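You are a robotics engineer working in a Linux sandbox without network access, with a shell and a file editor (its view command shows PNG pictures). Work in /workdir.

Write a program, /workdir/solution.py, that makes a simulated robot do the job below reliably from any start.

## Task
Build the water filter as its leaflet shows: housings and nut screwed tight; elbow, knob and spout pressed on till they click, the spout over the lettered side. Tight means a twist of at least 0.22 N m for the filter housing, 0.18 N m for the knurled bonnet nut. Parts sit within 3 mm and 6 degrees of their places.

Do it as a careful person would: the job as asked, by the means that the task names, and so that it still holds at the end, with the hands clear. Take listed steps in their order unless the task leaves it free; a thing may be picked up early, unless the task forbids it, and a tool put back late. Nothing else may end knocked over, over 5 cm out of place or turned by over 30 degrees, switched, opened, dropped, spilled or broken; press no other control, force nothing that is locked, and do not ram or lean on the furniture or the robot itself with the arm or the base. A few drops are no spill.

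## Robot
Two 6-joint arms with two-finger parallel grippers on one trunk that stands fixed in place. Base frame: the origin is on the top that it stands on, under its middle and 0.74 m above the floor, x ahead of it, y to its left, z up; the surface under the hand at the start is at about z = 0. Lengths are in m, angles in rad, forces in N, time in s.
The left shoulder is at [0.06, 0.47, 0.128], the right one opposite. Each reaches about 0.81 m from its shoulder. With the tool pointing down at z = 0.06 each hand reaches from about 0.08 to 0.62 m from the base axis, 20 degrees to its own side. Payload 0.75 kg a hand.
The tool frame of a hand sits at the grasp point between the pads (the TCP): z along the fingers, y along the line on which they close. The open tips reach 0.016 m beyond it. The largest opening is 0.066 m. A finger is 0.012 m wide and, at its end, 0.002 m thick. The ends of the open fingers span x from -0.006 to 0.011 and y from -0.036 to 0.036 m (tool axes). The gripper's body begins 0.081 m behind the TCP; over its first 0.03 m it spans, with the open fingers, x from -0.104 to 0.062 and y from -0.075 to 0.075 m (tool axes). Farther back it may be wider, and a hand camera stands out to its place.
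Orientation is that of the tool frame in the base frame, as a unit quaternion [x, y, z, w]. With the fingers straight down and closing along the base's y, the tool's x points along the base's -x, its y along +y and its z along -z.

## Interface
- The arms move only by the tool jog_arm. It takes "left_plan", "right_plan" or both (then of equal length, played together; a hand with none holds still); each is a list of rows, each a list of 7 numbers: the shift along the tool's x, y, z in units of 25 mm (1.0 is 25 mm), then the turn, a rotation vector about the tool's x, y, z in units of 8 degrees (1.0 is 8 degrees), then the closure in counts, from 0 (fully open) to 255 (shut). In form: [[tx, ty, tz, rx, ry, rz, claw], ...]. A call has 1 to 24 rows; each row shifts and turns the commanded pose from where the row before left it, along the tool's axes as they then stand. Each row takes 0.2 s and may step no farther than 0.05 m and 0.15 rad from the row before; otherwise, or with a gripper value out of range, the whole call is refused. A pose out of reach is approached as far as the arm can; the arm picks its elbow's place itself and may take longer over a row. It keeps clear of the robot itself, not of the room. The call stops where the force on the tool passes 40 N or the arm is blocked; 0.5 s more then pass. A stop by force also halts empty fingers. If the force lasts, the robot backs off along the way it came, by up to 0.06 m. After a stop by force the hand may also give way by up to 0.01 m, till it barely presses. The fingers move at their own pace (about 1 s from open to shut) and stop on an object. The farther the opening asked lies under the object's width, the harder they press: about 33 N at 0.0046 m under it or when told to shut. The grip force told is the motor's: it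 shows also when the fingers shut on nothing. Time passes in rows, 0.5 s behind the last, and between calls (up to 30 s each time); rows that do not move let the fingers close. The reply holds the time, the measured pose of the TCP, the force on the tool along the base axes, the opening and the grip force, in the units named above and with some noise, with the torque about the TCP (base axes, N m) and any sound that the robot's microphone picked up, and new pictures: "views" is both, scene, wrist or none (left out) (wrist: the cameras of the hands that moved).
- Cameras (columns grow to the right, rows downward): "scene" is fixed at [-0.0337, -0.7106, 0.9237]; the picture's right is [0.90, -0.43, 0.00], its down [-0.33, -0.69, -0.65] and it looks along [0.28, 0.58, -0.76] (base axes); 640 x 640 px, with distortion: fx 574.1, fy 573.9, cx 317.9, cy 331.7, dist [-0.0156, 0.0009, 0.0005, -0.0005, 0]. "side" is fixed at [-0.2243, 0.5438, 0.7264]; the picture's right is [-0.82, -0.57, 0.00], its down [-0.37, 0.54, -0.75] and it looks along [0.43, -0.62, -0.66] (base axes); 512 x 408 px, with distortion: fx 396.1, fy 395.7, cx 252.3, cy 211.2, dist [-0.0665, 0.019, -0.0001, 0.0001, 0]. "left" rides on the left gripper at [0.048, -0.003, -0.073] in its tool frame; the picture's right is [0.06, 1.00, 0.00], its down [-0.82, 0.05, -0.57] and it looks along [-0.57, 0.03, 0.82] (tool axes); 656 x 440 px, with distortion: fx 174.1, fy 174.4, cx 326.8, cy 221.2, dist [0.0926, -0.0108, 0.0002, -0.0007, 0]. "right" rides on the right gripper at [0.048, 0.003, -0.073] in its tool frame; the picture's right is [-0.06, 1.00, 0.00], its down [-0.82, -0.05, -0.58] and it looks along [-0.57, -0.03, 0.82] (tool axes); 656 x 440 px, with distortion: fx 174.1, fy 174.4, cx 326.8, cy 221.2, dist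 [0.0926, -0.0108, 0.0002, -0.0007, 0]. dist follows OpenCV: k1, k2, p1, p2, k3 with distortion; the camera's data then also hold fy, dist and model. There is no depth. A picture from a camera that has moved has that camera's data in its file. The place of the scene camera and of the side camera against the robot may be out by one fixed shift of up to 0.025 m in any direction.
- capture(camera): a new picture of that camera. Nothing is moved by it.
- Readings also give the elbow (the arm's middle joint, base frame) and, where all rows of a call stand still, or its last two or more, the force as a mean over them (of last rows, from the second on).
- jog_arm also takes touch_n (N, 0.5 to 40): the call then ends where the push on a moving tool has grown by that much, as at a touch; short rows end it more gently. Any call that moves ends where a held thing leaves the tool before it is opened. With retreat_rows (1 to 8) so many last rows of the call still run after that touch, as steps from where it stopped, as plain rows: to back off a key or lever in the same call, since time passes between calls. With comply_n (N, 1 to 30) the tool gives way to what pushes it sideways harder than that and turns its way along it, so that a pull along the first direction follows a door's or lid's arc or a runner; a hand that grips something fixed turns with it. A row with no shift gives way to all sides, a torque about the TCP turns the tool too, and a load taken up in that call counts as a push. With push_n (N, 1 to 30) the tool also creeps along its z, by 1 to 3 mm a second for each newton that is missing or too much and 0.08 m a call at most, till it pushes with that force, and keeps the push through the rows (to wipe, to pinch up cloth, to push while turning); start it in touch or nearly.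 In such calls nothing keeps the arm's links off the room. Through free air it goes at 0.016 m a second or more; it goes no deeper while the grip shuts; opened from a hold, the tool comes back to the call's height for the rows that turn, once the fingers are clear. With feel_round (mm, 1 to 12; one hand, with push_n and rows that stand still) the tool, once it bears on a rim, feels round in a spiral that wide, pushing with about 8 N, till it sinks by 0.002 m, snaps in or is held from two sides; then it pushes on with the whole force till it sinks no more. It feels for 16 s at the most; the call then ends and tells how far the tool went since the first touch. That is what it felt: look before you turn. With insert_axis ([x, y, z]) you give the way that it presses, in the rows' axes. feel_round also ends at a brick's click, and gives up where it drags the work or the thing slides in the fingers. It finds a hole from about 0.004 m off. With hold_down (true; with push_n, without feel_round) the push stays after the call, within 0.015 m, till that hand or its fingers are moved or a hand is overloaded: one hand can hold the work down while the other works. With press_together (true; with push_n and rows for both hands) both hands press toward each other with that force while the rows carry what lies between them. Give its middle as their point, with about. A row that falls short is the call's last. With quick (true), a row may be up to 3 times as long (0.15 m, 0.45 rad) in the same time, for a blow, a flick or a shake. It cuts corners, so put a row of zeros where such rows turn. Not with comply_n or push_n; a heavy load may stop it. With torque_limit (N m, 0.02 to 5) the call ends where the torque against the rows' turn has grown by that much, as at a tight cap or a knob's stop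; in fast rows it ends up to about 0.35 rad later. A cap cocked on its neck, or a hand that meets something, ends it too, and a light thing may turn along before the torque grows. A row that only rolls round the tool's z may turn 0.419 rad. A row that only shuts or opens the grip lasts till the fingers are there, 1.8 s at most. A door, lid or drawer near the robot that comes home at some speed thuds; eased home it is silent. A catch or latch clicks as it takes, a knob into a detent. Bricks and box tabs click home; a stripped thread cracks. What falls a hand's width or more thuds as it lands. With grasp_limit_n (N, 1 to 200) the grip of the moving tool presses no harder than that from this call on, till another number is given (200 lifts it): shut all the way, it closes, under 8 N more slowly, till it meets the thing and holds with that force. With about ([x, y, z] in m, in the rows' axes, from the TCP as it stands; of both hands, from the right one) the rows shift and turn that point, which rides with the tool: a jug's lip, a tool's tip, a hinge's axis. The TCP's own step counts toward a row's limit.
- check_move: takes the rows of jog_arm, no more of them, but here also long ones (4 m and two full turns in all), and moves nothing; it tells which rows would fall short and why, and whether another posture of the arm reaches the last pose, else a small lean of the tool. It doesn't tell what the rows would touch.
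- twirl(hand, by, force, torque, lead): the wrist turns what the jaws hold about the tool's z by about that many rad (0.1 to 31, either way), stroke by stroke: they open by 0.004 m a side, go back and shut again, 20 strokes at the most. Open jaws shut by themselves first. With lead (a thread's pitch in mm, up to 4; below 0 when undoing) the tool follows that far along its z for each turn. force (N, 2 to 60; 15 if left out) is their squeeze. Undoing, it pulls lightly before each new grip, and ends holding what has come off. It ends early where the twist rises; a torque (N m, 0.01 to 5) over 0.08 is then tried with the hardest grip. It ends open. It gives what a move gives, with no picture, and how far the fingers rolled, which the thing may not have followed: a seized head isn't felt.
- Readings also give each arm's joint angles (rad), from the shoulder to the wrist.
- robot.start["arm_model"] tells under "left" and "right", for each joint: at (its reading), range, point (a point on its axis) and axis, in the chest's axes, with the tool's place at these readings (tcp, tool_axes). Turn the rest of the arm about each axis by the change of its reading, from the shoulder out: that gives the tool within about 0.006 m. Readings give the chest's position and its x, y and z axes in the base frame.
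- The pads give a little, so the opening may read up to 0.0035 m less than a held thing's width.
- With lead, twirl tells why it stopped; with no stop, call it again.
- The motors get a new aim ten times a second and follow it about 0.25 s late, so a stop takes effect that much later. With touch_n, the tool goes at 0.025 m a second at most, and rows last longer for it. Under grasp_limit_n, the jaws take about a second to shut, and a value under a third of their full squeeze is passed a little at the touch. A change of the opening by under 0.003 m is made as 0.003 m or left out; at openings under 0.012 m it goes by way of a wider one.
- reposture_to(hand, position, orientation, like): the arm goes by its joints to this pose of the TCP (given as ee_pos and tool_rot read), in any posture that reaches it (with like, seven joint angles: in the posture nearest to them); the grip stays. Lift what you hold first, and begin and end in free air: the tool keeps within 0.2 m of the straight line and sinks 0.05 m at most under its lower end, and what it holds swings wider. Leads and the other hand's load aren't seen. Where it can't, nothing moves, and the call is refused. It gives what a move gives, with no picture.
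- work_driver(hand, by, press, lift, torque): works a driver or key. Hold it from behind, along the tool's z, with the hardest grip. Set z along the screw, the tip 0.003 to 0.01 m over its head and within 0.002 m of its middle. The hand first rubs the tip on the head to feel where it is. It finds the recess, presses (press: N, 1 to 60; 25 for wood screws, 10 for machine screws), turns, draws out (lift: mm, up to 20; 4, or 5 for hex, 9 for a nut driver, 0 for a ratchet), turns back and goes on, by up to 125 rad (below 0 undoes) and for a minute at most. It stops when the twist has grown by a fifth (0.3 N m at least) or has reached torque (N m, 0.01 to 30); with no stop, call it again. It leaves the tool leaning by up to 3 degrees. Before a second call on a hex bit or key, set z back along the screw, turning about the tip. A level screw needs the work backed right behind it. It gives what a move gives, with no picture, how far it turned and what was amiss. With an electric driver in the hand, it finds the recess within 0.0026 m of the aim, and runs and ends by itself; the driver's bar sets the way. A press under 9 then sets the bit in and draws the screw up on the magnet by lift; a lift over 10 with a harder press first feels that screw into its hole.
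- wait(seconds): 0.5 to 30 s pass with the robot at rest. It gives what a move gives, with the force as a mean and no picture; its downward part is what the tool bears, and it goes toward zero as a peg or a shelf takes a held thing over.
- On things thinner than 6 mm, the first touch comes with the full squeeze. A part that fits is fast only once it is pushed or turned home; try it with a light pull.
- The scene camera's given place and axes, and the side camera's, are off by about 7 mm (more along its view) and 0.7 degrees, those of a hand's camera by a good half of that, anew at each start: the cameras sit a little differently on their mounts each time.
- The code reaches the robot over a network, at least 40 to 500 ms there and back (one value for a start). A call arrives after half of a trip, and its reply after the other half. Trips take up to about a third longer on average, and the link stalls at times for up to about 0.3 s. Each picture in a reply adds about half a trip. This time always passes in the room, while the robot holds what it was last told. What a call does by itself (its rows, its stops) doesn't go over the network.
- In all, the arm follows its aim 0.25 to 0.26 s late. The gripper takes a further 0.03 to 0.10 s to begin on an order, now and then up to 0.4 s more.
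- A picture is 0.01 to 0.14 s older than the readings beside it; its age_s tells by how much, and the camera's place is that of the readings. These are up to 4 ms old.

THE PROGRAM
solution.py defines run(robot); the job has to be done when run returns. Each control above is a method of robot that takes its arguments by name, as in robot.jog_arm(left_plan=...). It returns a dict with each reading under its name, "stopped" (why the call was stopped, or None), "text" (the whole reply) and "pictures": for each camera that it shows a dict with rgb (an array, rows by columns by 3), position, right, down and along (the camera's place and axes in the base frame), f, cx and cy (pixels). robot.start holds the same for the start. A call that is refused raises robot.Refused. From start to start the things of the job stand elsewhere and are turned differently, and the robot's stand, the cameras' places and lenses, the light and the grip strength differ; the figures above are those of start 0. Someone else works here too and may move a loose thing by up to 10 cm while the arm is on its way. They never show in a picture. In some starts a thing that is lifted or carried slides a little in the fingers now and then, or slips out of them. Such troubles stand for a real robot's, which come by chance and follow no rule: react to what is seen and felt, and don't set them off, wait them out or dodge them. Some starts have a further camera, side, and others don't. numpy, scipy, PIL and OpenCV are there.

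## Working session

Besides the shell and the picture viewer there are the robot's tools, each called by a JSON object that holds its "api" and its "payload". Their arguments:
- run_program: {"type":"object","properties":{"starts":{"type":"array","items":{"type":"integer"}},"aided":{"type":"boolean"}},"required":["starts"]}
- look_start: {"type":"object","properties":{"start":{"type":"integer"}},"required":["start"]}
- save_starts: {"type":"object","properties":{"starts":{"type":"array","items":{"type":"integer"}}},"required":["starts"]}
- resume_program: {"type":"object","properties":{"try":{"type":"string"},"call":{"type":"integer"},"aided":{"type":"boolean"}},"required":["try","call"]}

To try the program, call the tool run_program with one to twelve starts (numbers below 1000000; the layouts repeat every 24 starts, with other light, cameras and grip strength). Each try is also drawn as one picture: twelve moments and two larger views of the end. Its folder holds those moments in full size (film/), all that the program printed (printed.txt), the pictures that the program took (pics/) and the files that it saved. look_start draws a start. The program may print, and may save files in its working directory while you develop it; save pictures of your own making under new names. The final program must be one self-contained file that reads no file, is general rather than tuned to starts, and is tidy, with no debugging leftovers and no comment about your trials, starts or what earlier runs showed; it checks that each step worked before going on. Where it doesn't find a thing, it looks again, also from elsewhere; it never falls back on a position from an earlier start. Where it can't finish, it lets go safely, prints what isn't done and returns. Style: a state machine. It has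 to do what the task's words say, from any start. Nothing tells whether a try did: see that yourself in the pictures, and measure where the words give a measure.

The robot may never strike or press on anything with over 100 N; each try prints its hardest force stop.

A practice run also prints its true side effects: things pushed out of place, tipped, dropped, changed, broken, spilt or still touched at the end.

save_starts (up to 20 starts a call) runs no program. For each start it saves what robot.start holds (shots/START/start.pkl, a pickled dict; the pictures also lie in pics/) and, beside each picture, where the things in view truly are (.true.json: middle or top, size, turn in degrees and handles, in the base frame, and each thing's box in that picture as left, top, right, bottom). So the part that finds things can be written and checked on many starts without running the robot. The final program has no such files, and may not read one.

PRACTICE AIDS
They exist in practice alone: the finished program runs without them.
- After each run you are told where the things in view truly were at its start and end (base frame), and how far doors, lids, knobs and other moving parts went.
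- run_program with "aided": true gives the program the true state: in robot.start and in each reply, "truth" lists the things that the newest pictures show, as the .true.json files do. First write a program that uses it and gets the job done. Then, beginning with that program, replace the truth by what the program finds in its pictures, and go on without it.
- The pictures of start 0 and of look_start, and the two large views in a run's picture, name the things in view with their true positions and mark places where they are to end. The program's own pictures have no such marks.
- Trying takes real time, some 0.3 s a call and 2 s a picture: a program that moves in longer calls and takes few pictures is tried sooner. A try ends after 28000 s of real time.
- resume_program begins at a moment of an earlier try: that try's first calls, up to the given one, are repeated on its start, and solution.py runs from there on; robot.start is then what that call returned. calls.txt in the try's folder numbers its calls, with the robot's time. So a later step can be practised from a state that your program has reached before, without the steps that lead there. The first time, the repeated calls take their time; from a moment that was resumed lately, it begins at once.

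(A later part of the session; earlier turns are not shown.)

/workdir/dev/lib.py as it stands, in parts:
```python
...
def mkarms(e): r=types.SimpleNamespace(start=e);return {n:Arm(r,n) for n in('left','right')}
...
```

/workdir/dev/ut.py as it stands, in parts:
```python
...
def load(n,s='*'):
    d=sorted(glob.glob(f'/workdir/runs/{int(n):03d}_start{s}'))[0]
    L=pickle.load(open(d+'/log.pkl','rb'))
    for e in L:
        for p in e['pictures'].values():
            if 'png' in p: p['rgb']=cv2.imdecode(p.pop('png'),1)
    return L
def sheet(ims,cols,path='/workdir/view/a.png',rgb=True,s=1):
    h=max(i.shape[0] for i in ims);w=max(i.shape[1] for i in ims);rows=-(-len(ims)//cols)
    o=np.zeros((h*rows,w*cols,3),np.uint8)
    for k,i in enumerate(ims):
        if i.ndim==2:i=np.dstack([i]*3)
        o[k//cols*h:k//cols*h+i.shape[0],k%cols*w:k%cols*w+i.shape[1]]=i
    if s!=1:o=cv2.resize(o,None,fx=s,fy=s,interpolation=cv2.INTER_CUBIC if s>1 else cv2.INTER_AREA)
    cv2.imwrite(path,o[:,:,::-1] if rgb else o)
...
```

```bash
cd /workdir && cat src/h_job.py
```

```text
# --------------------------------------------------------------- the leaflet


@dataclass
class Step:
    """How one part goes in. Heights are those of its foot over the table, in MM."""

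    kind: str
    station: float       # its place along the base
    clear: float         # from here down it has to go straight
    entry: float         # here it meets the mouth of its seat
    caught: float        # from here down it is surely in
    seat: float
    tips: float          # the fingertips' height over its foot
    width: float         # between the fingers
    squeeze: float       # N
    force: float = 12    # N, with which it is set in
    lowest: float = 0    # where it is let go because the fingers cannot follow
    keyed: tuple = ()    # the hand's turns on a part that has to point one way
    wall: float = 0      # a ring is taken by its wall, this far from its middle
    press: tuple = ()    # the fingers' gap and their height over its foot when they press it home
    clicks: bool = False
    torque: float = 0    # N m

    def grip(self, spin, lean):
        """The tool's pose in the part's axes."""
        axes = pointing(0, lean)
        pads = [0, self.wall * MM, (self.tips + 3 * np.cos(lean) + 6 * abs(np.sin(lean))) * MM]
        return spun(spin) @ pose(pads - axes @ PINCH, axes)


STEPS = [
    Step("check valve", INLET, 54, 54, 52, 30, 6, 11, 12, force=5, lowest=49),
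    Step("elbow", INLET, 54, 54, 50, 43, 17, 17, 30, keyed=(0, 180), press=(3, 35), clicks=True),
    *[Step("gasket", x, 56, 45, 47, 30, 0, 4, 10, force=3, lowest=44.5, wall=26.7, press=(51, 5))
      for x in (SEDIMENT, CARBON)],
    Step("sediment cartridge", SEDIMENT, 56, 56, 50, 44, 72, 33, 20),
    Step("carbon cartridge", CARBON, 56, 56, 50, 44, 72, 33, 20),
    *[Step("stopper", x, 129, 129, 126.5, 120, 13.5, 13, 25, press=(3, 22)) for x in (SEDIMENT, CARBON)],
    *[Step("housing", x, 142, 44, 42.7, 35, 119, 36.5, 33, force=8, torque=0.22) for x in (CARBON, SEDIMENT)],
    Step("valve core", TAP, 52, 52, 49, 30, 12, 14.6, 33, lowest=41.5, press=(0, 46)),
    Step("bonnet nut", TAP, 76, 66, 51, 43.5, 2.5, 32.5, 33, force=6, torque=0.18),
    Step("knob", TAP, 76, 76, 73.5, 66, 12, 29, 30, press=(12, 23), clicks=True),
    Step("collar", OUTLET, 46, 46, 42, 30, 4, 33.5, 25, force=8),
    Step("spout", OUTLET, 46, 46, 43.3, 32, 39, 10, 33, force=32, keyed=(-90, -86, -94, -82, -98), clicks=True),
]
SNUG = 0.16    # N m: a twist that shows a thread to be run down
LEANS = np.array([0, -10, 10, -20, 20, -30]) * DEG
LOOKOUTS = (    # x, y toward the arm's own side, the hand's turn and its lean
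    (0.19, 0.06, 0, 0), (0.30, 0.17, 0, -18), (0.27, 0.22, 0, 12), (0.14, 0.25, 0, 10), (0.24, 0.34, 90, 10),
    (0.18, 0.15, 90, -25), (0.20, 0.22, 170, 0), (0.28, 0.04, 180, -25), (0.19, 0.05, 135, 15))

# ----------------------------------------------------------------- the job


class Job:
    """The state machine: each state is a method that gives the next one."""

    def __init__(self, robot):
        self.arms = [Arm(robot, "left"), Arm(robot, "right")]
        self.base, self.rack = Thing("base"), Thing("rack")
        self.loose = [Thing(step.kind) for step in STEPS]
        self.room = Room(self.arms, [Thing("robot", pose()), Thing("leaflet", pose()), self.base, self.rack] + self.loose)
        self.todo = list(STEPS)
        self.fitted = {}    # the parts that are in, with their places in the base's axes
        self.views = []
        self.step = self.part = self.arm = None
        self.grip = None    # the tool's pose in the part's axes, as planned
        self.held = None    # the part's pose in the tool's axes, as measured
        self.sketch = None  # its outline as it looked when the fingers shut
        self.spin = 0.0     # how it is to be turned in its seat
        self.offset = np.zeros(3)    # how far the seat is seen to lie off its station

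    def run(self, state=None):
        state = state or self.calibrate
        while state:
            checkpoint(self, state)  #D
            state = state()

    # ---- helpers

    def travel(self, arm, tool, **options):
        if self.held is None or arm is not self.arm:
            return self.room.travel(arm, arm.nearest(tool), **options)
        return self.room.travel(arm, arm.nearest(tool), [self.part], carry(self.held, self.part.shape.hull[::2]), **options)

    def park(self, arm):
        spot = pose([0.27, 0.42 * arm.side, 0.22], pointing(-90 * DEG * arm.side))
        if norm((arm.tool() - spot)[:3, 3]) > 0.04:
            self.travel(arm, spot)

    def use(self, arm):
        self.arm = arm
        self.park(self.arms[arm is self.arms[0]])

    def target(self, height, spin=None):
        """The place of the part over its station."""
        return self.base.place @ pose([self.step.station * MM, 0, height * MM]) @ spun(self.spin if spin is None else spin)

    def effort(self, arm, tool, rise, gap):
        """How awkward it is for the arm to come straight down to the tool pose."""
        way = [raised(tool, height) for height in (0, rise / 2, rise)]
        if not all(arm.reaches(each) for each in way):
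            return np.inf
        joints = [arm.joints_for(each) for each in way]
        free = self.room.clearance(arm, joints, gap, [self.part], alone=True) / MM
        return (np.mean(np.maximum(20 - free, 0)) / 4 + max(7 - free.min(), 0) * 3
                + 4 * ramp(arm.overreach(way[0]), -0.06, 0) + 0.1 * abs(joints[0][5]) + 0.5 * abs(joints[0][3]))

    def creep(self, point, goal):
        """Lowers a point of the tool onto the goal by small steps, each of which mends the aim."""
        for _ in range(6):
            error = goal - carry(self.arm.tool(), point)
            note("  creep", np.round(error / MM, 1))  #D
            if error[2] > -1.2 * MM and norm(error[:2]) < 1.5 * MM:
                break
            self.arm.nudge(point, error[:2], [np.clip(-0.9 * error[2], 0, 6 * MM)])

    def place_base(self, place):
        self.base.place = place
        for part, seat in self.fitted.items():
            part.place = place @ seat

    def track_base(self, view):
        others = self.room.around(self.base)
        _, start = slide([view], self.base.shape, [self.base.place @ spun(a * DEG) for a in (-2, 0, 2)],
                         grid(8 * MM, 2 * MM), others, 2.0)[0]
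        place, _ = fit([view], self.base.shape, self.base.place, (4, 4, 1, 0.15, 0.15, 2), others, start=start,
                       reaches=(6, 4, 3, 2, 2))
        note("base moved", np.round(to_twist(inverse(self.base.place) @ place) / MM, 1), likeness([view], self.base.shape, place, others=others))  #D
        self.place_base(place)

    def clicked(self):
        return any("snap" in arm.heard for arm in self.arms)

    def height(self, point):
        return carry(self.arm.tool(), point)[2] / MM - self.base.place[2, 3] / MM

    def sink(self, point, bottom, force, line=None):
        """Lowers a point of the tool till it is that low, something snaps or the push has grown to the force.

        It is steered along the upright line through the given point, if there is one.
        """
        arm, push, stalled = self.arm, 0.1, False
        for _ in range(30):
            before = self.height(point)
            note("  sink", np.round(carry(inverse(self.target(0, 0)) @ arm.tool(), point) / MM, 1), push, arm.force, arm.torque)  #D
            push += 4 * stalled
            if before < bottom + 0.3 or self.clicked() or stalled and (push > 1.5 * force or arm.force[2] > force):
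                break
            stride = 0.4 if stalled else min(before - bottom + 0.3, 2.5 if force < 10 else 4)
            aside = np.zeros(2) if line is None else (line - carry(arm.tool(), point))[:2]
            arm.nudge(point, aside * (not stalled), [stride * MM], push=push)
            stalled = before - self.height(point) < 0.6
        return self.height(point)

    # ---- states

    def calibrate(self):
        for arm in self.arms:
            self.use(arm)
            for x, y, yaw, lean in LOOKOUTS:
                self.travel(arm, pose([x, y * arm.side - 0.02, 0.2], pointing(-yaw * DEG * arm.side, lean * DEG)))
                self.views.append(arm.look())
        base = truth_place(self, "base")  #D
        self.place_base(calibrate(self.arms, self.views, base))
        note("errors", *[np.round(arm.errors / MM, 1) for arm in self.arms], to_twist(self.base.place))  #D
        return self.survey

    def survey(self):
        truth_survey(self)  #D
        self.room.floor = 0.0
        return self.choose

    def choose(self):
        if not self.todo:
            return self.finish
        self.step = self.todo[0]
        for arm in self.arms:
            arm.heard = ""
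        self.part = next(part for part in self.loose if part.kind == self.step.kind)
        return self.plan

    def plan(self):
        """Picks the arm and the grip that suit both the part's place and its seat."""
        step, plans = self.step, []
        spins = np.array(step.keyed or range(0, 360, 15)) * DEG
        for arm in self.arms:
            for lean in LEANS:
                grips = [step.grip(spin, lean) for spin in spins]
                take = np.array([self.effort(arm, self.part.place @ grip, 0.035, (step.width + 18) * MM) for grip in grips])
                take += 3 * abs(np.sin(spins)) * bool(step.wall)    # a gasket's rest leaves room at its sides
                if not np.isfinite(take).any():
                    continue
                bottom = max(step.seat, step.lowest)
                ends = [self.target(bottom, 0) @ grip for grip in grips]
                give = np.array([self.effort(arm, end, (step.clear + 14 - bottom) * MM, (step.width + 6) * MM)
                                 - abs(end[:3, 1] @ self.base.place[:3, 0]) for end in ends])
                first, last = ((take + give).argmin(),) * 2 if step.keyed else (take.argmin(), give.argmin())
                plans.append((take[first] + give[last] + abs(lean) / (12 * DEG), arm, grips[first], spins[last] - spins[first]))
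        cost, arm, self.grip, self.spin = min(plans, key=lambda plan: plan[0], default=[np.inf] * 4)
        if cost > 40:
            raise Trouble("no grip suits both its place and its seat")
        note("PLAN", step.kind, arm.name, round(cost, 1), "lean", round(np.arcsin(self.grip[2, 0]) / DEG), "yaws", round(heading(-self.part.place @ self.grip) / DEG), round(heading(-self.target(0) @ self.grip) / DEG))  #D
        self.use(arm)
        return self.approach

    def approach(self):
        arm, part, step = self.arm, self.part, self.step
        arm.set_opening((step.width + 26) * MM)
        rise = max(part.shape.hull[:, 2].max() - step.tips * MM + 0.02, 0.035)
        views = [self.travel(arm, raised(part.place @ self.grip, rise), rest=1, look=True)]
        others = self.room.around(part)
        _, start = slide(views, part.shape, [part.place], grid(10 * MM, MM), others)[0]
        slack = (5, 5, 0.7, 0.1, 0.1, 0.1) if not step.keyed else (5, 5, 0.7, 2, 2, 5)
        old = part.place  #D
        part.place, _ = fit(views, part.shape, part.place, slack, others, start=start)
        note("part moved", np.round(to_twist(inverse(old) @ part.place) / MM, 1), likeness(views, part.shape, part.place, others=others)); snap(self, views[-1], "hover")  #D
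        arm.set_opening((step.width + (9 if step.wall else 16)) * MM)
        arm.move(raised(part.place @ self.grip, rise - 0.01))
        arm.move(raised(part.place @ self.grip, 8 * MM))
        self.creep(Z * FINGERTIP, carry(part.place @ self.grip, Z * FINGERTIP))
        views.append(arm.look())
        old = part.place  #D
        part.place, _ = fit(views[-1:], part.shape, part.place, slack, others)
        note("part moved", np.round(to_twist(inverse(old) @ part.place) / MM, 1), likeness(views[-1:], part.shape, part.place, others=others)); snap(self, views[-1], "at")  #D
        return self.grasp

    def grasp(self):
        arm, part, step = self.arm, self.part, self.step
        arm.set_opening(0)
        view = arm.send([], rest=2, look=True, grasp_limit_n=step.squeeze)
        if abs(arm.gap / MM - step.width) > 3:
            raise Trouble("the fingers did not close on it")
        self.held = inverse(arm.tool()) @ part.place
        note("pinch", np.round(carry(self.held @ self.grip, PINCH) / MM, 1), "gap", arm.gap)  #D
        self.held[1, 3] -= carry(self.held @ self.grip, PINCH)[1]
        if step.wall:
            turns = [Y * a + Z * b for a in range(-15, 16, 5) for b in range(-12, 13, 3)]
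            self.held = self.swung(view, part.shape, turns, 2 * MM, (3, 0.4, 3, 2, 8, 6))[1]
        self.sketch = sketch(view, part.shape, arm.tool() @ self.held)
        part.place = arm.tool() @ self.held  #D
        snap(self, view, "shut")  #D
        arm.move(raised(arm.tool(), 0.03))
        return self.bring

    def swung(self, view, shape, turns, span, slack):
        """Fits the held part anew, trying it shifted in the fingers and turned about them."""
        tool = view.tool()
        place, pinch = tool @ self.held, tool @ pose(PINCH)
        guesses = [pinch @ pose(axes=turn(vector * DEG)) @ inverse(pinch) @ place for vector in turns]
        starts = slide([view], shape, guesses, grid(span, MM, tool[:3, 0], tool[:3, 2]))
        fits = [fit([view], shape, place, slack, frame=pinch, start=start)[0] for _, start in starts[:3]]
        score, best = slide([view], shape, fits, np.zeros((1, 3)))[0]
        note("hold", np.round(to_twist(inverse(pinch) @ best @ inverse(place) @ pinch) / np.repeat([MM, DEG], 3), 1), np.round([likeness([view], shape, place)[0], score], 2), "gap", view.gap)  #D
        return score, inverse(tool) @ best

    def check_hold(self, view):
        """Sees whether the part has slid in the fingers since they shut."""
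        if abs(view.gap / MM - self.step.width) > 3:
            raise Trouble("it is no longer held as it was taken")
        score, held = self.swung(view, self.sketch, [Y * a for a in range(-24, 25, 4)], 10 * MM, (4, 0.4, 4, 1, 6, 1.5))
        if score > 1.25 * likeness([view], self.sketch, view.tool() @ self.held)[0] + 0.08:
            note("SLID")  #D
            self.held = held
        self.part.place = view.tool() @ self.held

    def bring(self):
        """Carries the part over its seat and measures both once more."""
        arm, step = self.arm, self.step
        view = self.travel(arm, self.target(step.clear + 22) @ inverse(self.held), rest=1, look=True)
        self.check_hold(view)
        self.track_base(view)
        snap(self, view, "over")  #D
        self.offset = np.zeros(3)
        if step.kind == "stopper":    # the cartridge under it has play on its spigot
            host = self.inside()[-1]
            seen = fit([view], host.shape, host.place, (1.5, 1.5, 0.3, 0.3, 0.3, 0.1), self.room.around(host))[0]
            self.offset = carry(seen - host.place, Z * 0.085) * [1, 1, 0]
            note("host", self.offset / MM)  #D
        arm.move(self.target(step.clear + 11) @ inverse(self.held), 4 * MM)
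        if step.clear > step.entry:
            arm.move(self.target(step.entry + 11) @ inverse(self.held))
        view = arm.look()
        self.check_hold(view)
        self.track_base(view)
        snap(self, view, "near")  #D
        return self.insert

    def peck(self, foot, centre):
        """Hops the part from where it bears on the rim to the next likeliest spot, till it sinks."""
        arm, start = self.arm, self.arm.joints
        first = landed = carry(arm.tool(), foot)
        ahead, across, _ = turn(Z * heading(arm.tool())).T
        error = np.clip(self.height(foot) - self.step.entry, -2, 2) * MM    # it lies along the camera's line of sight
        shifts = grid(4.5 * MM, 0.25 * MM)
        spots, odds = centre + ahead * error * 0.7 + shifts, np.exp(-np.hypot(shifts @ ahead, 1.5 * shifts @ across) / MM)
        lag = np.zeros(2)
        for index in range(20):
            odds *= 1 - 0.95 * np.exp(-(norm((spots - landed)[:, :2]) / (1.1 * MM)) ** 2)
            spot = spots[odds.argmax()]
            arm.nudge(foot, (spot - first)[:2] + lag, np.array([-2, -3.5, -1, 1, 2.5]) * MM, start, push=0.1)
            landed = carry(arm.tool(), foot)
            note("  peck", *[np.round(carry(inverse(self.target(0, 0)), p) / MM, 1) for p in (spot, landed)], arm.force)  #D
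            if first[2] - landed[2] > MM:
                return
            lag = np.clip(lag + (spot - landed)[:2] / min(index + 1.3, 3), -4 * MM, 4 * MM)
        raise Trouble("it does not go in")

    def insert(self):
        step, foot = self.step, self.held[:3, 3]
        centre = line = self.target(step.entry + 2)[:3, 3] + self.offset
        self.creep(foot, centre)
        while self.sink(foot, step.caught - 0.6, 2, line) > step.caught:
            line = self.peck(foot, centre)
        self.sink(foot, step.lowest or step.seat - 4, step.force)
        self.part.place = self.arm.tool() @ self.held
        note("  end", np.round(self.height(foot), 1), self.arm.force, self.arm.torque); snap(self, self.arm.look(), "in")  #D
        return self.release

    def release(self):
        arm, step = self.arm, self.step
        arm.set_opening(arm.gap + 8 * MM)
        arm.follow([arm.joints], push=0.1, rest=1)
        self.fitted[self.part] = inverse(self.base.place) @ self.target(max(self.height(self.held[:3, 3]), step.seat))
        self.held = None
        arm.move(raised(arm.tool(), max(self.part.shape.hull[:, 2].max() - step.tips * MM + 0.015, 0.025)))
        arm.set_opening(OPENING)
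        view = arm.look()
        self.track_base(view)
        snap(self, view, "free")  #D
        return self.press if step.press else self.screw if step.torque else self.inspect

    def press_once(self, avoid):
        """Presses on the part with the fingertips; gives the height at which it sits and the hand's turn."""
        step, (gap, top) = self.step, self.step.press
        face, choices = carry(self.part.place, Z * top * MM), []
        for lean in LEANS:
            point = np.array([(3.5 - 6 * np.sign(lean) * (gap > 0)) * MM, 0, FINGERTIP])    # where the tips touch
            for yaw in np.arange(0, 360, 30) * DEG:
                tool = pose(face, pointing(yaw, lean)) @ pose(-point)
                cost = abs(lean) / (5 * DEG) + sum(4 * np.cos(yaw - other) ** 2 for other in avoid)
                choices += [(cost + self.effort(arm, raised(tool, -0.01), 0.03, gap * MM) + (arm is not self.arm),
                             arm, tool, point) for arm in self.arms]
        _, arm, tool, point = min(choices, key=lambda choice: choice[0])
        note("PRESS", arm.name, round(_, 1), round(np.arcsin(tool[2, 0]) / DEG))  #D
        self.use(arm)
        arm.set_opening(gap * MM)
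        self.track_base(self.travel(arm, raised(tool, 0.018), rest=1, look=True))
        face = carry(self.part.place, Z * top * MM)
        arm.move(pose(face + Z * 8 * MM, tool[:3, :3]) @ pose(-point), 4 * MM)
        self.creep(point, face + Z * 2 * MM)
        height = self.sink(point, step.seat + top - 5, 30, face) - top
        note("  pressed", round(height, 1), arm.force); snap(self, arm.look(), "pressed")  #D
        arm.move(raised(arm.tool(), 0.025))
        return height, heading(tool)

    def press(self):
        step, turns = self.step, []
        while len(turns) < 2:
            height, yaw = self.press_once(turns)
            turns.append(yaw)
            if self.clicked() or height < step.seat + 1.2 and not step.clicks:
                break
        if abs(height - step.seat) > 2.5 and not self.clicked():
            raise Trouble("it does not go home")
        return self.inspect

    def sweep(self):
        """The arm, the lean and the run of the hand's turns that give the best stroke on a thread."""
        spins, sweeps = np.arange(720, 0, -7.5) * DEG, []
        for arm in self.arms:
            for lean in np.array([0, 15, -15, 20, -20, 25, -25, 30, -30, 35, -35]) * DEG:
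                tools = [self.part.place @ self.step.grip(spin, lean) for spin in spins[:48]]
                free = self.room.clearance(arm, [arm.joints_for(tool) for tool in tools], (self.step.width + 10) * MM,
                                           [self.part, *self.inside()], alone=True)
                good = np.tile((free > 8 * MM) & [arm.reaches(tool) for tool in tools], 2)
                ends = np.flatnonzero(np.diff(np.r_[False, good, False])).reshape(-1, 2)
                for first, last in ends:
                    strain = max(ramp(arm.overreach(tool), -0.1, 0) for tool in (tools * 2)[first:last])
                    sweeps.append((min(last - first, 14) - abs(lean) / (4 * DEG) - 2 * strain, arm, lean, spins[first:last][:40]))
        return max(sweeps, key=lambda sweep: sweep[0])[1:]

    def inside(self):
        return [part for part, seat in self.fitted.items() if abs(seat[0, 3] / MM - self.step.station) < 5]

    def twist(self, spins, lean):
        """Turns the gripped part on its axis, bearing down lightly; gives the twist at the end."""
        arm, tools = self.arm, [self.part.place @ self.step.grip(spin, lean) for spin in spins]
        level = carry(arm.tool() - tools[0], PINCH)[2]
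        arm.follow([arm.nearest(raised(tool, level)) for tool in tools], push=3)
        note("  turn", round(spins[-1] / DEG), np.round(carry(inverse(self.target(0, 0)) @ arm.tool(), PINCH) / MM, 1), "T", round(-arm.torque @ arm.tool()[:3, 2], 2), arm.force, arm.gap, arm.squeeze)  #D
        return -arm.torque @ arm.tool()[:3, 2]

    def stroke(self, stages, lean, squeeze, limit):
        """Grips, turns by stages till the twist reaches the limit and lets go; gives the greatest twist."""
        arm, most = self.arm, 0
        self.creep(PINCH, carry(self.part.place @ self.step.grip(0, lean), PINCH))
        arm.set_opening(0)
        arm.send([], rest=1, grasp_limit_n=squeeze)
        for spins in stages:
            most = max(most, self.twist(spins, lean))
            if most > limit:
                break
        arm.set_opening((self.step.width + 10) * MM)
        arm.follow([arm.joints], push=0.1, rest=1)
        return most

    def screw(self):
        """Runs the part down its thread with a light grip, then tightens it degree by degree."""
        step, part = self.step, self.part
        self.fitted[part][2, 3] = (self.fitted[part][2, 3] + step.seat * MM) / 2    # half way down its thread
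        self.place_base(self.base.place)
        arm, lean, spins = self.sweep()
        note("SWEEP", arm.name, lean / DEG, len(spins))  #D
        self.use(arm)
        grips = [step.grip(spin, lean) for spin in spins]
        arm.set_opening((step.width + 12) * MM)
        self.track_base(self.travel(arm, raised(part.place @ grips[0], 0.03), rest=1, look=True))
        arm.move(raised(part.place @ grips[0], 6 * MM))
        twist = 0
        for _ in range(int(5 * 2 * np.pi / np.ptp(spins)) + 2):
            if twist < SNUG:
                twist = self.stroke(np.array_split(spins[1:], len(spins) // 7 + 1), lean, 20, SNUG)
            else:
                twist = self.stroke(spins[0] - np.arange(1, 11)[:, None] * DEG, lean, 200, step.torque + 0.2)
                if twist > step.torque + 0.08:
                    arm.move(raised(arm.tool(), 0.04))
                    return self.inspect
            reached = np.argmin([norm(to_twist(inverse(part.place @ grip) @ arm.tool())) for grip in grips])
            back = [arm.nearest(raised(part.place @ grip, 4 * MM)) for grip in grips[reached::-1]]
            self.track_base(arm.follow(back, rest=1, look=True))
        raise Trouble("it does not get tight")

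    def inspect(self):
        arm, step = self.arm, self.step
        arm.set_opening(OPENING)
        self.fitted[self.part] = inverse(self.base.place) @ self.target(step.seat)
        view = arm.look()
        self.track_base(view)
        snap(self, view, "after")  #D
        self.loose.remove(self.part)
        self.todo.pop(0)
        return self.choose

    def finish(self):
        for arm in self.arms:
            self.park(arm)


def run(robot):
    Job(robot).run()
```

```bash
cd /workdir && cat dev/hooks.py dev/_x.py dev/_resume.py dev/res.py dev/lib.py dev/ed.py dev/sn.py dev/nt.sh dev/bias.py; ls runs; free -m; df -h /workdir /tmp
```

```text
# ======== development hooks
import pickle,time,traceback,base64,zlib
np.set_printoptions(suppress=True,linewidth=200,precision=3)
LOG=[];SNAPS=[];CHECK={};NF=None;T0=time.time();N0=0
NAMES={'base':'filter base','rack':'fittings rack','check valve':'green check valve','elbow':'inlet elbow','gasket':'red gasket','sediment cartridge':'pleated sediment cartridge','carbon cartridge':'carbon cartridge','stopper':'cartridge stopper','housing':'filter housing','valve core':'brass valve core','bonnet nut':'knurled bonnet nut','knob':'blue tap knob','collar':'spout collar','spout':'gooseneck spout'}
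def note(*a): print('[%d]'%(len(LOG)-1+N0),*a,file=NF,flush=True)
def log(tag,r):
    d={k:v for k,v in r.items() if k!='pictures'};d['pictures']={c:dict(p) for c,p in r.get('pictures',{}).items()}
    for p in d['pictures'].values(): p['png']=cv2.imencode('.png',p.pop('rgb'))[1]
    d['tag']=tag;LOG.append(d)
    extra=[l for l in r['text'].splitlines() if not l.startswith(('t:','left_','right_','chest','left joints','right joints'))] if tag!='start' else []
    if extra: note('SAID',' | '.join(extra)[:300])
class Proxy:
    def __init__(s,robot): s.robot=robot;s.start=robot.start;s.Refused=robot.Refused;log('start',s.start)
    def __getattr__(s,n):
        def f(**k):
            r=getattr(s.robot,n)(**k);log(n,r);LOG[-1]['args']=k;return r
        return f
def truths(kind,last=False):
    out=[]
    for e in LOG[::-1]:
        for t in e.get('truth') or []:
            if t['name']==NAMES[kind] and all(norm(np.subtract(t['centre'],o['centre']))>.02 for o in out): out.append(t)
        if last and e['pictures']: break
    return out
def tplace(kind,t):
    off={'elbow':[7.5,0,0],'spout':[0,20.5,0]}.get(kind,[0,0,0])
    return pose([*t['centre'][:2],t['foot_top_z'][0]])@spun(t['yaw']*DEG)@pose(np.array(off)*MM)
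def truth_place(job,kind): return tplace(kind,truths(kind)[0])
def truth_survey(job):
    used={};d=job.base.place@inverse(truth_place(job,'base'));d=pose((job.base.place-truth_place(job,'base'))[:3,3])
    for p in job.loose:
        k=used[p.kind]=used.get(p.kind,-1)+1;p.place=d@tplace(p.kind,truths(p.kind)[k]);p.place[2,3]={'gasket':.012,'elbow':.011,'stopper':.013,'spout':.008}.get(p.kind,0)
    s=[p.place for p in job.loose if p.kind=='stopper'];job.rack.place=s[0].copy();job.rack.place[:3,3]=(s[0]+s[1])[:3,3]/2*[1,1,0];job.rack.place=job.rack.place@pose(-X*.01)
def snap(job,view,tag):
    SNAPS.append(dict(i=len(LOG)-1,arm=view.arm.name,errors=view.arm.errors.copy(),tag=tag,part=job.room.things.index(job.part),things=[(t.kind,t.place) for t in job.room.things]))
    b=truths('base');p=truths(job.part.kind,True)
    if b and p and job.part.place is not None:
        t=min(p,key=lambda t:norm(t['centre']-job.part.middle()));B=tplace('base',b[0])
        note('  TRUE',tag,np.round(carry(inverse(B),np.array(t['centre']))/MM,1),t['foot_top_z'],'yaw',t['yaw']-b[0]['yaw'],'tilt',t['tilt'],'| mine',np.round(carry(inverse(job.base.place),job.part.middle())/MM,1),'| base',b[0]['centre'][:2],b[0]['yaw'])
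def freeze(job):
    T=job.room.things
    def enc(v):
        if isinstance(v,Thing): return ('T',T.index(v))
        if isinstance(v,Arm): return ('A',job.arms.index(v))
        if isinstance(v,Step): return ('S',STEPS.index(v))
        if isinstance(v,View): return ('V',None)
        if isinstance(v,Shape): return ('W',v.solids[0].skin[:2])
        if isinstance(v,list): return ('L',[enc(x) for x in v if not isinstance(x,View)])
        if isinstance(v,dict): return ('D',[(enc(a),enc(b)) for a,b in v.items()])
        return ('V',copy.deepcopy(v))
    return dict(job={k:enc(v) for k,v in vars(job).items() if k not in('room','robot')},floor=job.room.floor,places=[t.place for t in T],arms=[{k:enc(v) for k,v in vars(a).items() if k not in('robot','heard')} for a in job.arms])
def thaw(job,c):
    T=job.room.things
    def dec(e):
        k,v=e
        return Shape(Wires(*v)) if k=='W' else T[v] if k=='T' else job.arms[v] if k=='A' else STEPS[v] if k=='S' else [dec(x) for x in v] if k=='L' else {dec(a):dec(b) for a,b in v} if k=='D' else v
    for k,v in c['job'].items(): setattr(job,k,dec(v))
    for t,p in zip(T,c['places']): t.place=p
    for a,d in zip(job.arms,c['arms']): vars(a).update({k:dec(v) for k,v in d.items()})
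    job.room.floor=c['floor'];return getattr(job,c['state'])
class Halt(BaseException): pass
def halt(job,name): return False
def checkpoint(job,state):
    CHECK[len(LOG)-1+N0]=dict(freeze(job),state=state.__name__);note('==',state.__name__,job.step.kind if job.step else '','t',LOG[-1].get('t'),'real',round(time.time()-T0))
    if halt(job,state.__name__): raise Halt
RESUME=None
def main(job,state): job.run(state)
def run(robot):
    global NF,N0
    NF=open('notes.txt','w');job=Job(Proxy(robot));state=None
    try:
        if RESUME: N0,c=pickle.loads(zlib.decompress(base64.b64decode(RESUME)));state=thaw(job,c)
        main(job,state)
    except Halt: pass
    except Exception: note(traceback.format_exc());print(traceback.format_exc()[-70:])
    finally: pickle.dump(LOG,open('log.pkl','wb'));pickle.dump(dict(snaps=SNAPS,check=CHECK),open('snaps.pkl','wb'))
def relocate(job,p):
    others=[o.middle() for o in job.room.things if o.kind==p.kind and o is not p and o.place is not None]
    seen=[t for e in LOG[::-1] for t in e.get('truth') or [] if t['name']==NAMES[p.kind] and all(norm((t['centre']-o)[:2])>.012 for o in others)]
    return seen[0]
def main(job,state):
    state=job.calibrate;tries={}
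    while state:
        checkpoint(job,state)
        try:
            if state.__name__ in('plan','approach','grasp'):
                moved=False
                for p in job.loose+[job.base]:
                    t=relocate(job,p);q=tplace(p.kind,t)
                    if norm((q-p.place)[:2,3])>.012 and t['tilt']<10:
                        note('MOVED',p.kind,np.round((q-p.place)[:3,3]/MM));moved|=p is job.part
                        if p is job.base: job.place_base(q)
                        else: p.place=q
                if moved and state.__name__!='plan': job.arm.move(raised(job.arm.tool(),.05));state=job.plan
            state=state()
        except Trouble as e:
            if not job.step: raise
            note('TROUBLE',job.step.kind,state.__name__,e);arm=job.arm
            if job.part.place is not None: snap(job,arm.look(),'trouble')
            arm.set_opening(arm.gap+.012);arm.send([],rest=1);job.held=None;job.fitted.pop(job.part,None)
            try:
                arm.move(raised(arm.tool(),.05));arm.set_opening(OPENING);arm.look();job.arms[0].robot.capture(camera='scene')
                for a in job.arms:
                    job.use(a);a.set_opening(OPENING)
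                    for x,y,yaw,lean in LOOKOUTS[:6]: job.travel(a,pose([x,y*a.side-.02,.2],pointing(-yaw*DEG*a.side,lean*DEG)),rest=1,look=True)
            except Trouble as e: note('TROUBLE2',e)
            t=relocate(job,job.part);note('LIES',t);k=STEPS.index(job.step);tries[k]=tries.get(k,0)+1
            job.part.place=tplace(job.part.kind,t)
            if t['tilt']<10 and tries[k]<3 and t['foot_top_z'][0]>-.01: state=job.plan
            else:
                note('SKIP',job.step.kind);job.part.place=pose(t['centre']-job.part.shape.middle);job.loose.remove(job.part);st=job.todo.pop(0)
                if st.kind not in('check valve','gasket','stopper','collar'):
                    for s in [s for s in job.todo if s.station==st.station]: job.todo.remove(s)
                state=job.choose
RESUME=b'eJzVWHlcU8cWBsJWdgEr7i0tQq0iRRQrqQOCgiIq4kaBSgg3hBgIJEEUBAFlUQMuXFqxhbIrdakVH6hEB0S0IlrFDVFwqUVkVxEVVN5NMpNWWgQe9Y93fz8mzJkzZ7455zv3zNwo5RRytIL0cYlTiiDNRDQOz4eU/KPM4AcISJHiAtKL6inakc4KcSRb1VkxjiTiSJGyD0NAUMNLSWclSZfPYK4m2ZrONKqjwuXxqEG2MjWTEunESQZ0pa2etB0mbfWRJSHPlydTFim6kc4a1OBIZ01pqyVttaWtjkxdleUvFBK+1NIOpMy+MiVVXE6KPgwMCQhaZ76KyeMT5gEhXKE/g89nrCNFWqv4BJMXKBDyQ5hCMpkCKNUkRWqBvjKVZGp3saS9og8ZTy4hzZwVnZUlZtlmIhVf4bogQjJJiTWD3JwgG6eJFOnkwoUL5/dQj7RxVhCSPpvto15JOj13QP6ClQ1hhU0w6vw4LROHtuKnr6+ufTShFO6RyUE30ivp3Le8+vgzG1kQttOjilO0vU8piC3SZ94QPhlFl9lrAwXjYptcj6YDhXc+7YCkYMSRUv+qUO2nbFP2RMne2JPe3pkVhRXPeWp0UiexYC2dn8N44ek+jN6BsGK5ItLL+KV7UsZka7psXpQY678tbwerxcJkI+W8wWBV7Q9rpc0GVnpGPbiAfrd/92FOfbsu/dbLSI5YWADROMTjK6P5q3Y9VKbj1XyL9eYqGQyne087rGDEKy3GGI4O3q9q/WE1NSxIsfw2BfsNnt6Vl+yZZEm3vbMo8bvAGID9mV1+9eT84Zvo5UkFj3Yn0+R+nZV5TZxC9dE8sRLSFw8eq3p/WLt78dW7fcSPN5W06TeRX5EcYF6PUa/juWk3FOPVthefWmYZqUzXMn4W5V+tJO5BfD0+T0vp8/hBceCD/rAmqCaXRmy/BEZAJ8fahlagZRF4KCldWzwD+RXJ4WaklzBs7u79s2lyDtw2P7JxTpe+ePHXLyPmdWiKcRz+B6waA82t0bnfuy+kCcQTz3nNrq4wkPMVy7GebcjGnuDD2pgDdKyP5XKsUg6cHAxWzf6wZgwnitZ1ZmJ/wP3RLjFeHzXb9OZrp5Gy1eLwA+Io1T0zs468QByIkvdfFX6RBYybi4eAVas/rDgXco14c57Ge9LTm+/UuarYyjmA5Vjv2mjum85ZlmK8GtbHcqzX4ip5E2QOBqt2f1iHI54myvgIa8IiNb5ndxZjDiQhnhoivcPVExpFRLsN9mud9uicM1o9xUvzTeOtdr4oxrnVNEiskrKpssafCBVIy6yk5gqERJCkqGpIOkEMvpCUFWoRjSr7kjKvIBnw4/sH9bPH7WhvaK/wxu2g2QlzYujfRpPL7DttAZYjPZD5Jo1nqZVJrw0911ietwqoeRpOnZCXKe6FHaIaNMA9ipTZBNeXgrpQurkg/0AJbBORqoDJ4DL4VPlmf/F2AWdP+3v5tlf3FUyesaT0EqB8tIT6CxGpsKizDJ90xAuKVIO4DCYhkB49BpD+74b/5zb+bT2JW/6f8fkF1kQcm30esPk7oLZDG9DLjL2xm+cKbxUpebVM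LAesm9H7dRzaoH2XrsYJSi/OM/abrXungtQ9Iz+YtjYLEgV1xy6q2YFlRGvThq5F4EjctaI3VOoIuw4u32ziNCBavQvfx+fanM6e/wmMrddvKe9ok9ubTO6+xf35EpZDrIfH4y8t79rEugHft/8yc9Vatde3gjbXKt/Ja64AHeS/mW56jOKYUhCdGvnrpDVXoIdbySRdSi8W+W/Sh+LGa05HwfFpzNW/jVoC4g6xNhRX08Ah5L//nIpwsPH7ccj+Y6P4clB8NRA+96WL3BwpfDi+Dii+8Qif2X2NFSPmHQV+KL7MXvEtvHuwW+QxsFL+LnxdtxrXaM6/B621nGOIlkagi/Ct27swfMOIMlAm9KlgtTTC00kNERK9jQifybrKxw8Ts8FFNePEU59Mg05zK0dWuLnK8W2ZVWdtzBu6/7DfkB/hMIQv7aFT/CF2OZiN/MaW+RGEInwTxz/I++F5HlyJ/MaT+REeRfh28T77vTBs6PiyEf/aEf+w/8y0LKKUKP9t6MW/GITP5bjBLWFSNjiB+DcH8a8A4VOLLqzbeX/o8VWZs6mzjNcMVx6v0NvnXguw/xY4TxRNpfy3g6M/+4B7LXz0R1rGaUpvK8LXXfvDCV3Kf2bZ0aETwudDJ5Cfpn/cCRQifFtHelp5NQwdH6uP91+tC6HuaVj2t/zA/Nv6PPhC8I5seX6sQHHG+CbcdtNXqR/YkWwg/AvqxT+FxFWGiUQ5mNeLf/j9fCpj1nn9jjyI38tsxD+Mj713wleNDf8CPuQ/LsJphPB5XhU+2EjFl4P8NxfhzEH4VC4nu3Go+K5A/luMcOL8qMmeF1W0IGvI+DwR75RkPJTnx/SUsOolVH7UI96RMh7K33+OZ8fMGUXlhzPi3ccyHsrzw00zZ2LL3KHjC1/8qbBKsw6qmQYsGm3XLLcXwGTZbYvZB5AcYj087nWTu5l2pOK91zddWV2Fvetv8/RHnn8k3JDXX6yHx2OOG11zT778N3z4aP1v4dv59rFYbvdVkvGwgz3X5MdirIfHr6edDBp35OZ7x2d9+/m5lXWZwE8FrlXq/tOuQWnIt0FjT2A5xHp4PEls7xnEvfTe49vX+cr7erXuLw19n6+snRaZ5JvW9onvVf7jKhefqAHlB8GmUad86bfQQEYAQd0oRMpcgiWUXaD8fSUSyedQkbqAzQvh+hL8f7wr0WKlWzKSfWk6CAwPOt4LM6xDUErwDUaV4PN5fME/mtCXmdgeunGK9634WDisbMZHGyqEsMtOT7nhoRB0TF8ltn6dCtRHXPxskQsBplh5tNS8yIXZXgfqJ7NC4OH5rmlHmD5gR8z9ppE/uQGG+a9FGZwQ+Ng4tHpvlS28rp89v7TLA9CeTH/ycooxTCoZ2ZKbugw2X3WtvxJgCvbU5tQsT2fDGfU/7DhJ9waC5/yr6rOmQgydw/MPFP4zdFUZdIutnmu3VOY9g0FWSxvjmy8DkyTaEjOvDtBpMOO+mUEa1Ax/5r42/CWYTi7zOKhHK0GmaX4MyQ3UERz6w9tus/UCSqQmCA4hiDBCKj6WKnl2Sy64LB6fSbwzAizpUw9lv0q2U6XPMLyWqpDHp0y/00TZMzPPbafKYbg0ijnodxMOIo3hH9DPhdkrzeqkr81dqLH6yoWK7U2QOPGUPqYnFTI7Ju0v+7IMJN37srhG1ARH+YfaWdveBQFh+9qq5qXD9bZxmVubssDVHN7P8bnZYL3ruDOW+uuBQBRhceZlG8wPc9iiR6sc8IVZyO8DKo6YRUu7SvEZd8D4eJuG+GgUGO6UPbf6egrU5aa26hxjwoZPDQtGPo8DzGrzExcLwzAZlJlcRqgkNnhJ6hpN5RDHWFFBgcogFb6/H1uSQhwTqUB6+6Z6ptLegLMHvp09nCl9TMeZM+31L+N/SnUHp9WrPnu89mv4yagFNzOq+ICe7F164HocjH76xON+VgIQm6p7KNJzAVt/ydQqnSjwkeLO8TdivECZa+e9mOBQ+MiSnjjmkzD4oMORldCzDtjucrM8UsSClT47to79yhgo7jVM99q1DIzKWA9OaLiA9sTM3fzrbmDF3Scr50EmuNbs+KuazVQM27oP2DgGKtPOPl/zohLsrfzgt8LOWugYt9jFylXBNt8xSfW1fSLQjNpik/n7CxBeRNxJMelEMeAAqdm/JA3HTib5MyYc+34cvluaWWNtL1RKHgWULAa2aAnnfqajBAEyM+fQbz7euFsf0//yUbJRZ3KPUxaosjBpWUbxe37kuKrfzZOBUcvzNcF+l8G24KdVlhLen15ooD8iC5Ye/Tw8sJwEemr2WSUlNTCA9c2Z7wxISI9UVy9qSIaZrZr+d1+1QW43m4h4MNA84Xj0E6GSz8XH/B+rgjeXHUZ0hvMAK/zs7QhOJDTa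UJ+r80UwYCVEi2ZG8IHpgyK9VnMBNsvsHY8QQqQiEDKEhOR7HJcRSIbEkeb/Bfwkwhc='
"""python dev/res.py RUN START CALL [state] -> dev/_resume.py"""
import sys,glob,pickle,zlib,base64
d=glob.glob(f'/workdir/runs/{int(sys.argv[1]):03d}_start{sys.argv[2]}')[0];n=int(sys.argv[3]);c=pickle.load(open(d+'/snaps.pkl','rb'))['check'][n]
if len(sys.argv)>4:c['state']=sys.argv[4]
open('/workdir/dev/_resume.py','w').write('RESUME=%r\n'%base64.b64encode(zlib.compress(pickle.dumps((n,c)))));print(d,c['state'])
import sys,glob,types,time
from ut import *
for _f in sorted(glob.glob('/workdir/src/?_*.py')): exec(compile(open(_f).read(),_f,'exec'))
def note(*a): print(*a)
def mkarms(e): r=types.SimpleNamespace(start=e);return {n:Arm(r,n) for n in('left','right')}
def mkview(e,arm): arm.read(e);return View(e['pictures'][arm.name],arm)
def overlay(v,things,s=2,crop=None,others=(),mask=True,gamma=1):
    im=(255*(v.rgb/255.)**gamma).astype(np.uint8)
    if mask: im[cv2.morphologyEx(v.free,cv2.MORPH_GRADIENT,np.ones((2,2)))>0]=(255,255,0)
    im=cv2.resize(im,None,fx=s,fy=s,interpolation=cv2.INTER_CUBIC);c=None
    for k,t in enumerate(things):
        px=trace(v,t.shape,t.place,[o for o in others if o is not t])[1]
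        if c is None and len(px): c=(px.min(0)+px.max(0))/2
        for u in px[(abs(px)<2000).all(1)]: cv2.circle(im,tuple(np.round((u+.5)*s*16-8).astype(int)),16,[(255,0,0),(0,255,0),(255,0,255),(0,255,255)][k%4],-1,cv2.LINE_AA,4)
    if crop: im=cv2.getRectSubPix(im,(crop,crop),tuple(map(float,np.clip(c,0,[655,439])*s)))
    return im
def snaps(r,s,rx):
    import re
    d=glob.glob(f'/workdir/runs/{int(r):03d}_start{s}')[0];L=pickle.load(open(d+'/log.pkl','rb'));A=mkarms(L[0])
    for n in pickle.load(open(d+'/snaps.pkl','rb'))['snaps']:
        T=[Thing(*t) for t in n['things']];p=T[n['part']];name=p.kind+' '+n['tag']+' #%d'%n['i']
        if not re.search(rx,name):continue
        a=copy.copy(A[n['arm']]);a.errors=n['errors'];e=L[n['i']]
        for q in e['pictures'].values(): q['rgb']=cv2.imdecode(q['png'],1)
        v=mkview(e,a);v.name=name;v.entry=e;yield v,p,[t for t in T if t.place is not None]
def closeups(rx):
    import re
    for d in pickle.load(open('/tmp/closeups.pkl','rb')):
        if not re.search(rx,d['name']): continue
        v=View.__new__(View);vars(v).update(d['view']);a=Arm.__new__(Arm);vars(a).update(d['view']['arm']);v.arm=a
        v.lab=cv2.GaussianBlur(cv2.cvtColor(v.rgb.astype(np.float32)/255,cv2.COLOR_RGB2Lab)*np.float32([1,1.5,1.5]),(0,0),.6);v.free=v.beside_fingers();v.run=d['run']
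        yield v,Thing(d['kind'],d['place'])
def crop(v,t,s,n):
    c=v.pixels(carry(inverse(v.camera()),t.middle()));return cv2.resize(cv2.getRectSubPix(v.rgb,(n,n),tuple(map(float,c.round()+.5))),None,fx=s,fy=s,interpolation=cv2.INTER_CUBIC)
def sub(f,a,b):
    import glob
    f=glob.glob('/workdir/src/%s_*.py'%f)[0] if len(f)==1 else f
    t=open(f).read();assert t.count(a)==1,(f,a,t.count(a));open(f,'w').write(t.replace(a,b))
def cut(f,a,z,b):
    """replaces from a up to (not including) z"""
    import glob
    f=glob.glob('/workdir/src/%s_*.py'%f)[0] if len(f)==1 else f
    t=open(f).read();assert t.count(a)==1,(f,a,t.count(a));i=t.index(a);j=t.index(z,i+len(a)) if z else len(t);open(f,'w').write(t[:i]+b+t[j:])
"""python sn.py RUN START 'regex of kind+tag' [scale crop cols]"""
from lib import *
import re
d=glob.glob(f'/workdir/runs/{int(sys.argv[1]):03d}_start{sys.argv[2]}')[0];L=load(sys.argv[1],sys.argv[2]);A=mkarms(L[0]);ims=[]
s,crop,cols=(list(map(int,sys.argv[4:]))+[2,256,6][len(sys.argv)-4:])
for n in pickle.load(open(d+'/snaps.pkl','rb'))['snaps']:
    T=[Thing(*t) for t in n['things']];p=T[n['part']];name=p.kind+' '+n['tag']
    if not re.search(sys.argv[3],name+' #%d'%n['i']):continue
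    a=A[n['arm']];a.errors=n['errors'];v=mkview(L[n['i']],a)
    ims.append(lab(overlay(v,[t for t in(p,T[2]) if t.place is not None],s,crop,[t for t in T if t.place is not None],mask=False,gamma=.8),name[-18:]+' %d'%n['i']))
sheet(ims,min(cols,len(ims)))
#!/bin/bash
# nt.sh RUN START FROM TO [regex] [width]
awk -F'[][]' -v a=$3 -v b=$4 '$2>=a && $2<=b' /workdir/runs/$(printf %03d $1)_start$2/notes.txt | grep -E "${5:-.}" | sed -E 's/\[ +/[/g; s/ +/ /g' | cut -c1-${6:-100}
"""python bias.py RUN_START ... : truth minus estimate in level tool axes (x toward camera)"""
from lib import *
exec(open('hooks.py').read().split('def note')[0]);import collections
def tplace(kind,t):
    off={'elbow':[7.5,0,0],'spout':[0,20.5,0]}.get(kind,[0,0,0])
    return pose([*t['centre'][:2],t['foot_top_z'][0]])@spun(t['yaw']*DEG)@pose(np.array(off)*MM)
R=collections.defaultdict(list)
for a in sys.argv[1:]:
  for d in sorted(glob.glob('/workdir/runs/%s*'%a)):
    try: L=pickle.load(open(d+'/log.pkl','rb'));S=pickle.load(open(d+'/snaps.pkl','rb'))['snaps']
    except Exception: continue
    A=mkarms(L[0]);z={}
    for n in S:
        T=[Thing(*t) for t in n['things']];p=T[n['part']];e=L[n['i']];z[n['tag']]=p.place[2,3]/MM
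        if n['tag']!='near':continue
        arm=A[n['arm']];arm.errors=n['errors'];arm.read(e);tr=e['truth']
        b=[t for f in L[:n['i']+1] for t in f.get('truth') or [] if t['name']=='filter base'][-1];c=[t for t in tr if t['name']==NAMES[p.kind]]
        if not c:continue
        t=min(c,key=lambda t:norm(t['centre']-p.middle()));B=tplace('base',b);B[:3,:3]=spun(heading(B))[:3,:3]
        true=T[2].place@inverse(B)@tplace(p.kind,t);err=(true-p.place)[:3,3]@spun(heading(arm.tool()))[:3,:3]/MM
        R[p.kind].append(np.r_[err,z['at'],carry(T[2].place,(inverse(T[2].place)@p.place)[:3,3]*X)[2]/MM])
for k,r in R.items(): r=np.array(r);print(k.ljust(20),len(r),'med',np.round(np.median(r,0),1),'mad',np.round(1.48*np.median(abs(r-np.median(r,0)),0),1),'x',np.round(r[:12,0],1))
003_start1
004_start0
005_start0
005_start24
005_start48
005_start72
006_start0
007_start0
008_start0
009_start2
009_start3
010_start2
010_start3
011_start2
012_start2
012_start3
012_start4
013_start2
014_start2
014_start5
015_start5
016_start5
017_start0
018_start5
019_start5
020_start5
021_start10
021_start11
021_start12
021_start13
021_start14
021_start16
021_start17
021_start18
021_start6
021_start7
021_start8
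021_start9
               total        used        free      shared  buff/cache   available
Mem:            3984         351        2955          13         904        3633
Swap:              0           0           0
Filesystem      Size  Used Avail Use% Mounted on
/dev/vda        252G  3.7G   78G   5% /
/dev/vda        252G  3.7G   78G   5% /
```

View /workdir/start0/pics/000_scene.png

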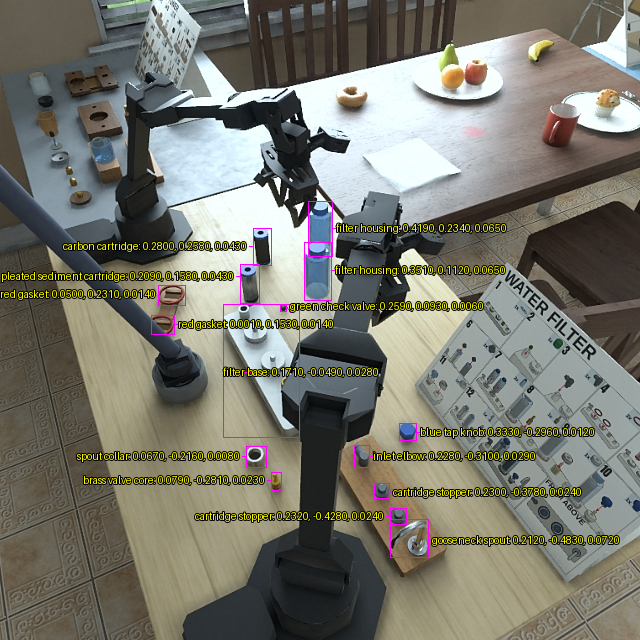

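```bash
cd /workdir/dev && export OMP_NUM_THREADS=1 OPENBLAS_NUM_THREADS=1 && cat ut.py && ls ../runs/021_start7 ../runs/021_start7/pics | head -40 && cat ../runs/021_start7/pics/$(ls ../runs/021_start7/pics | grep json | sed -n 5p) && python - <<'E'
from lib import *
L=load(21,6);A=mkarms(L[0]);ims=[]
for e in L[1:40]:
    for n,p in e['pictures'].items(): ims.append(p['rgb'])
print(len(ims));sheet(ims[:9],3)
import shutil;shutil.copy('/workdir/view/a.png','/workdir/view/b.png');sheet(ims[9:18],3)
E
```

```text
import pickle,cv2,numpy as np,glob
np.set_printoptions(suppress=True,precision=3,linewidth=170)
def load(n,s='*'):
    d=sorted(glob.glob(f'/workdir/runs/{int(n):03d}_start{s}'))[0]
    L=pickle.load(open(d+'/log.pkl','rb'))
    for e in L:
        for p in e['pictures'].values():
            if 'png' in p: p['rgb']=cv2.imdecode(p.pop('png'),1)
    return L
def sheet(ims,cols,path='/workdir/view/a.png',rgb=True,s=1):
    h=max(i.shape[0] for i in ims);w=max(i.shape[1] for i in ims);rows=-(-len(ims)//cols)
    o=np.zeros((h*rows,w*cols,3),np.uint8)
    for k,i in enumerate(ims):
        if i.ndim==2:i=np.dstack([i]*3)
        o[k//cols*h:k//cols*h+i.shape[0],k%cols*w:k%cols*w+i.shape[1]]=i
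    if s!=1:o=cv2.resize(o,None,fx=s,fy=s,interpolation=cv2.INTER_CUBIC if s>1 else cv2.INTER_AREA)
    cv2.imwrite(path,o[:,:,::-1] if rgb else o)
def lab(im,t):
    im=np.ascontiguousarray(im).copy();cv2.putText(im,str(t),(3,16),0,.5,(0,0,0),3);cv2.putText(im,str(t),(3,16),0,.5,(255,255,0),1);return im
../runs/021_start7:
notes.txt
pics
printed.txt
solution.py

../runs/021_start7/pics:
000_left.json
000_left.png
000_right.json
000_right.png
000_scene.json
000_scene.png
000_side.json
000_side.png
004_left.json
004_left.png
006_left.json
006_left.png
009_left.json
009_left.png
011_left.json
011_left.png
014_left.json
014_left.png
016_left.json
016_left.png
019_left.json
019_left.png
021_left.json
021_left.png
024_left.json
024_left.png
028_right.json
028_right.png
031_right.json
031_right.png
033_right.json
033_right.png
036_right.json
{"position": [0.1405, 0.0389, 0.2745], "right": [-0.0439, 0.999, 0.0002], "down": [0.8163, 0.0357, 0.5765], "along": [0.5759, 0.0255, -0.8171], "f": 174.1, "cx": 326.8, "cy": 221.2, "fy": 174.4, "dist": [0.0926, -0.0108, 0.0002, -0.0007, 0], "model": "radial", "age_s": 0.05}18
```

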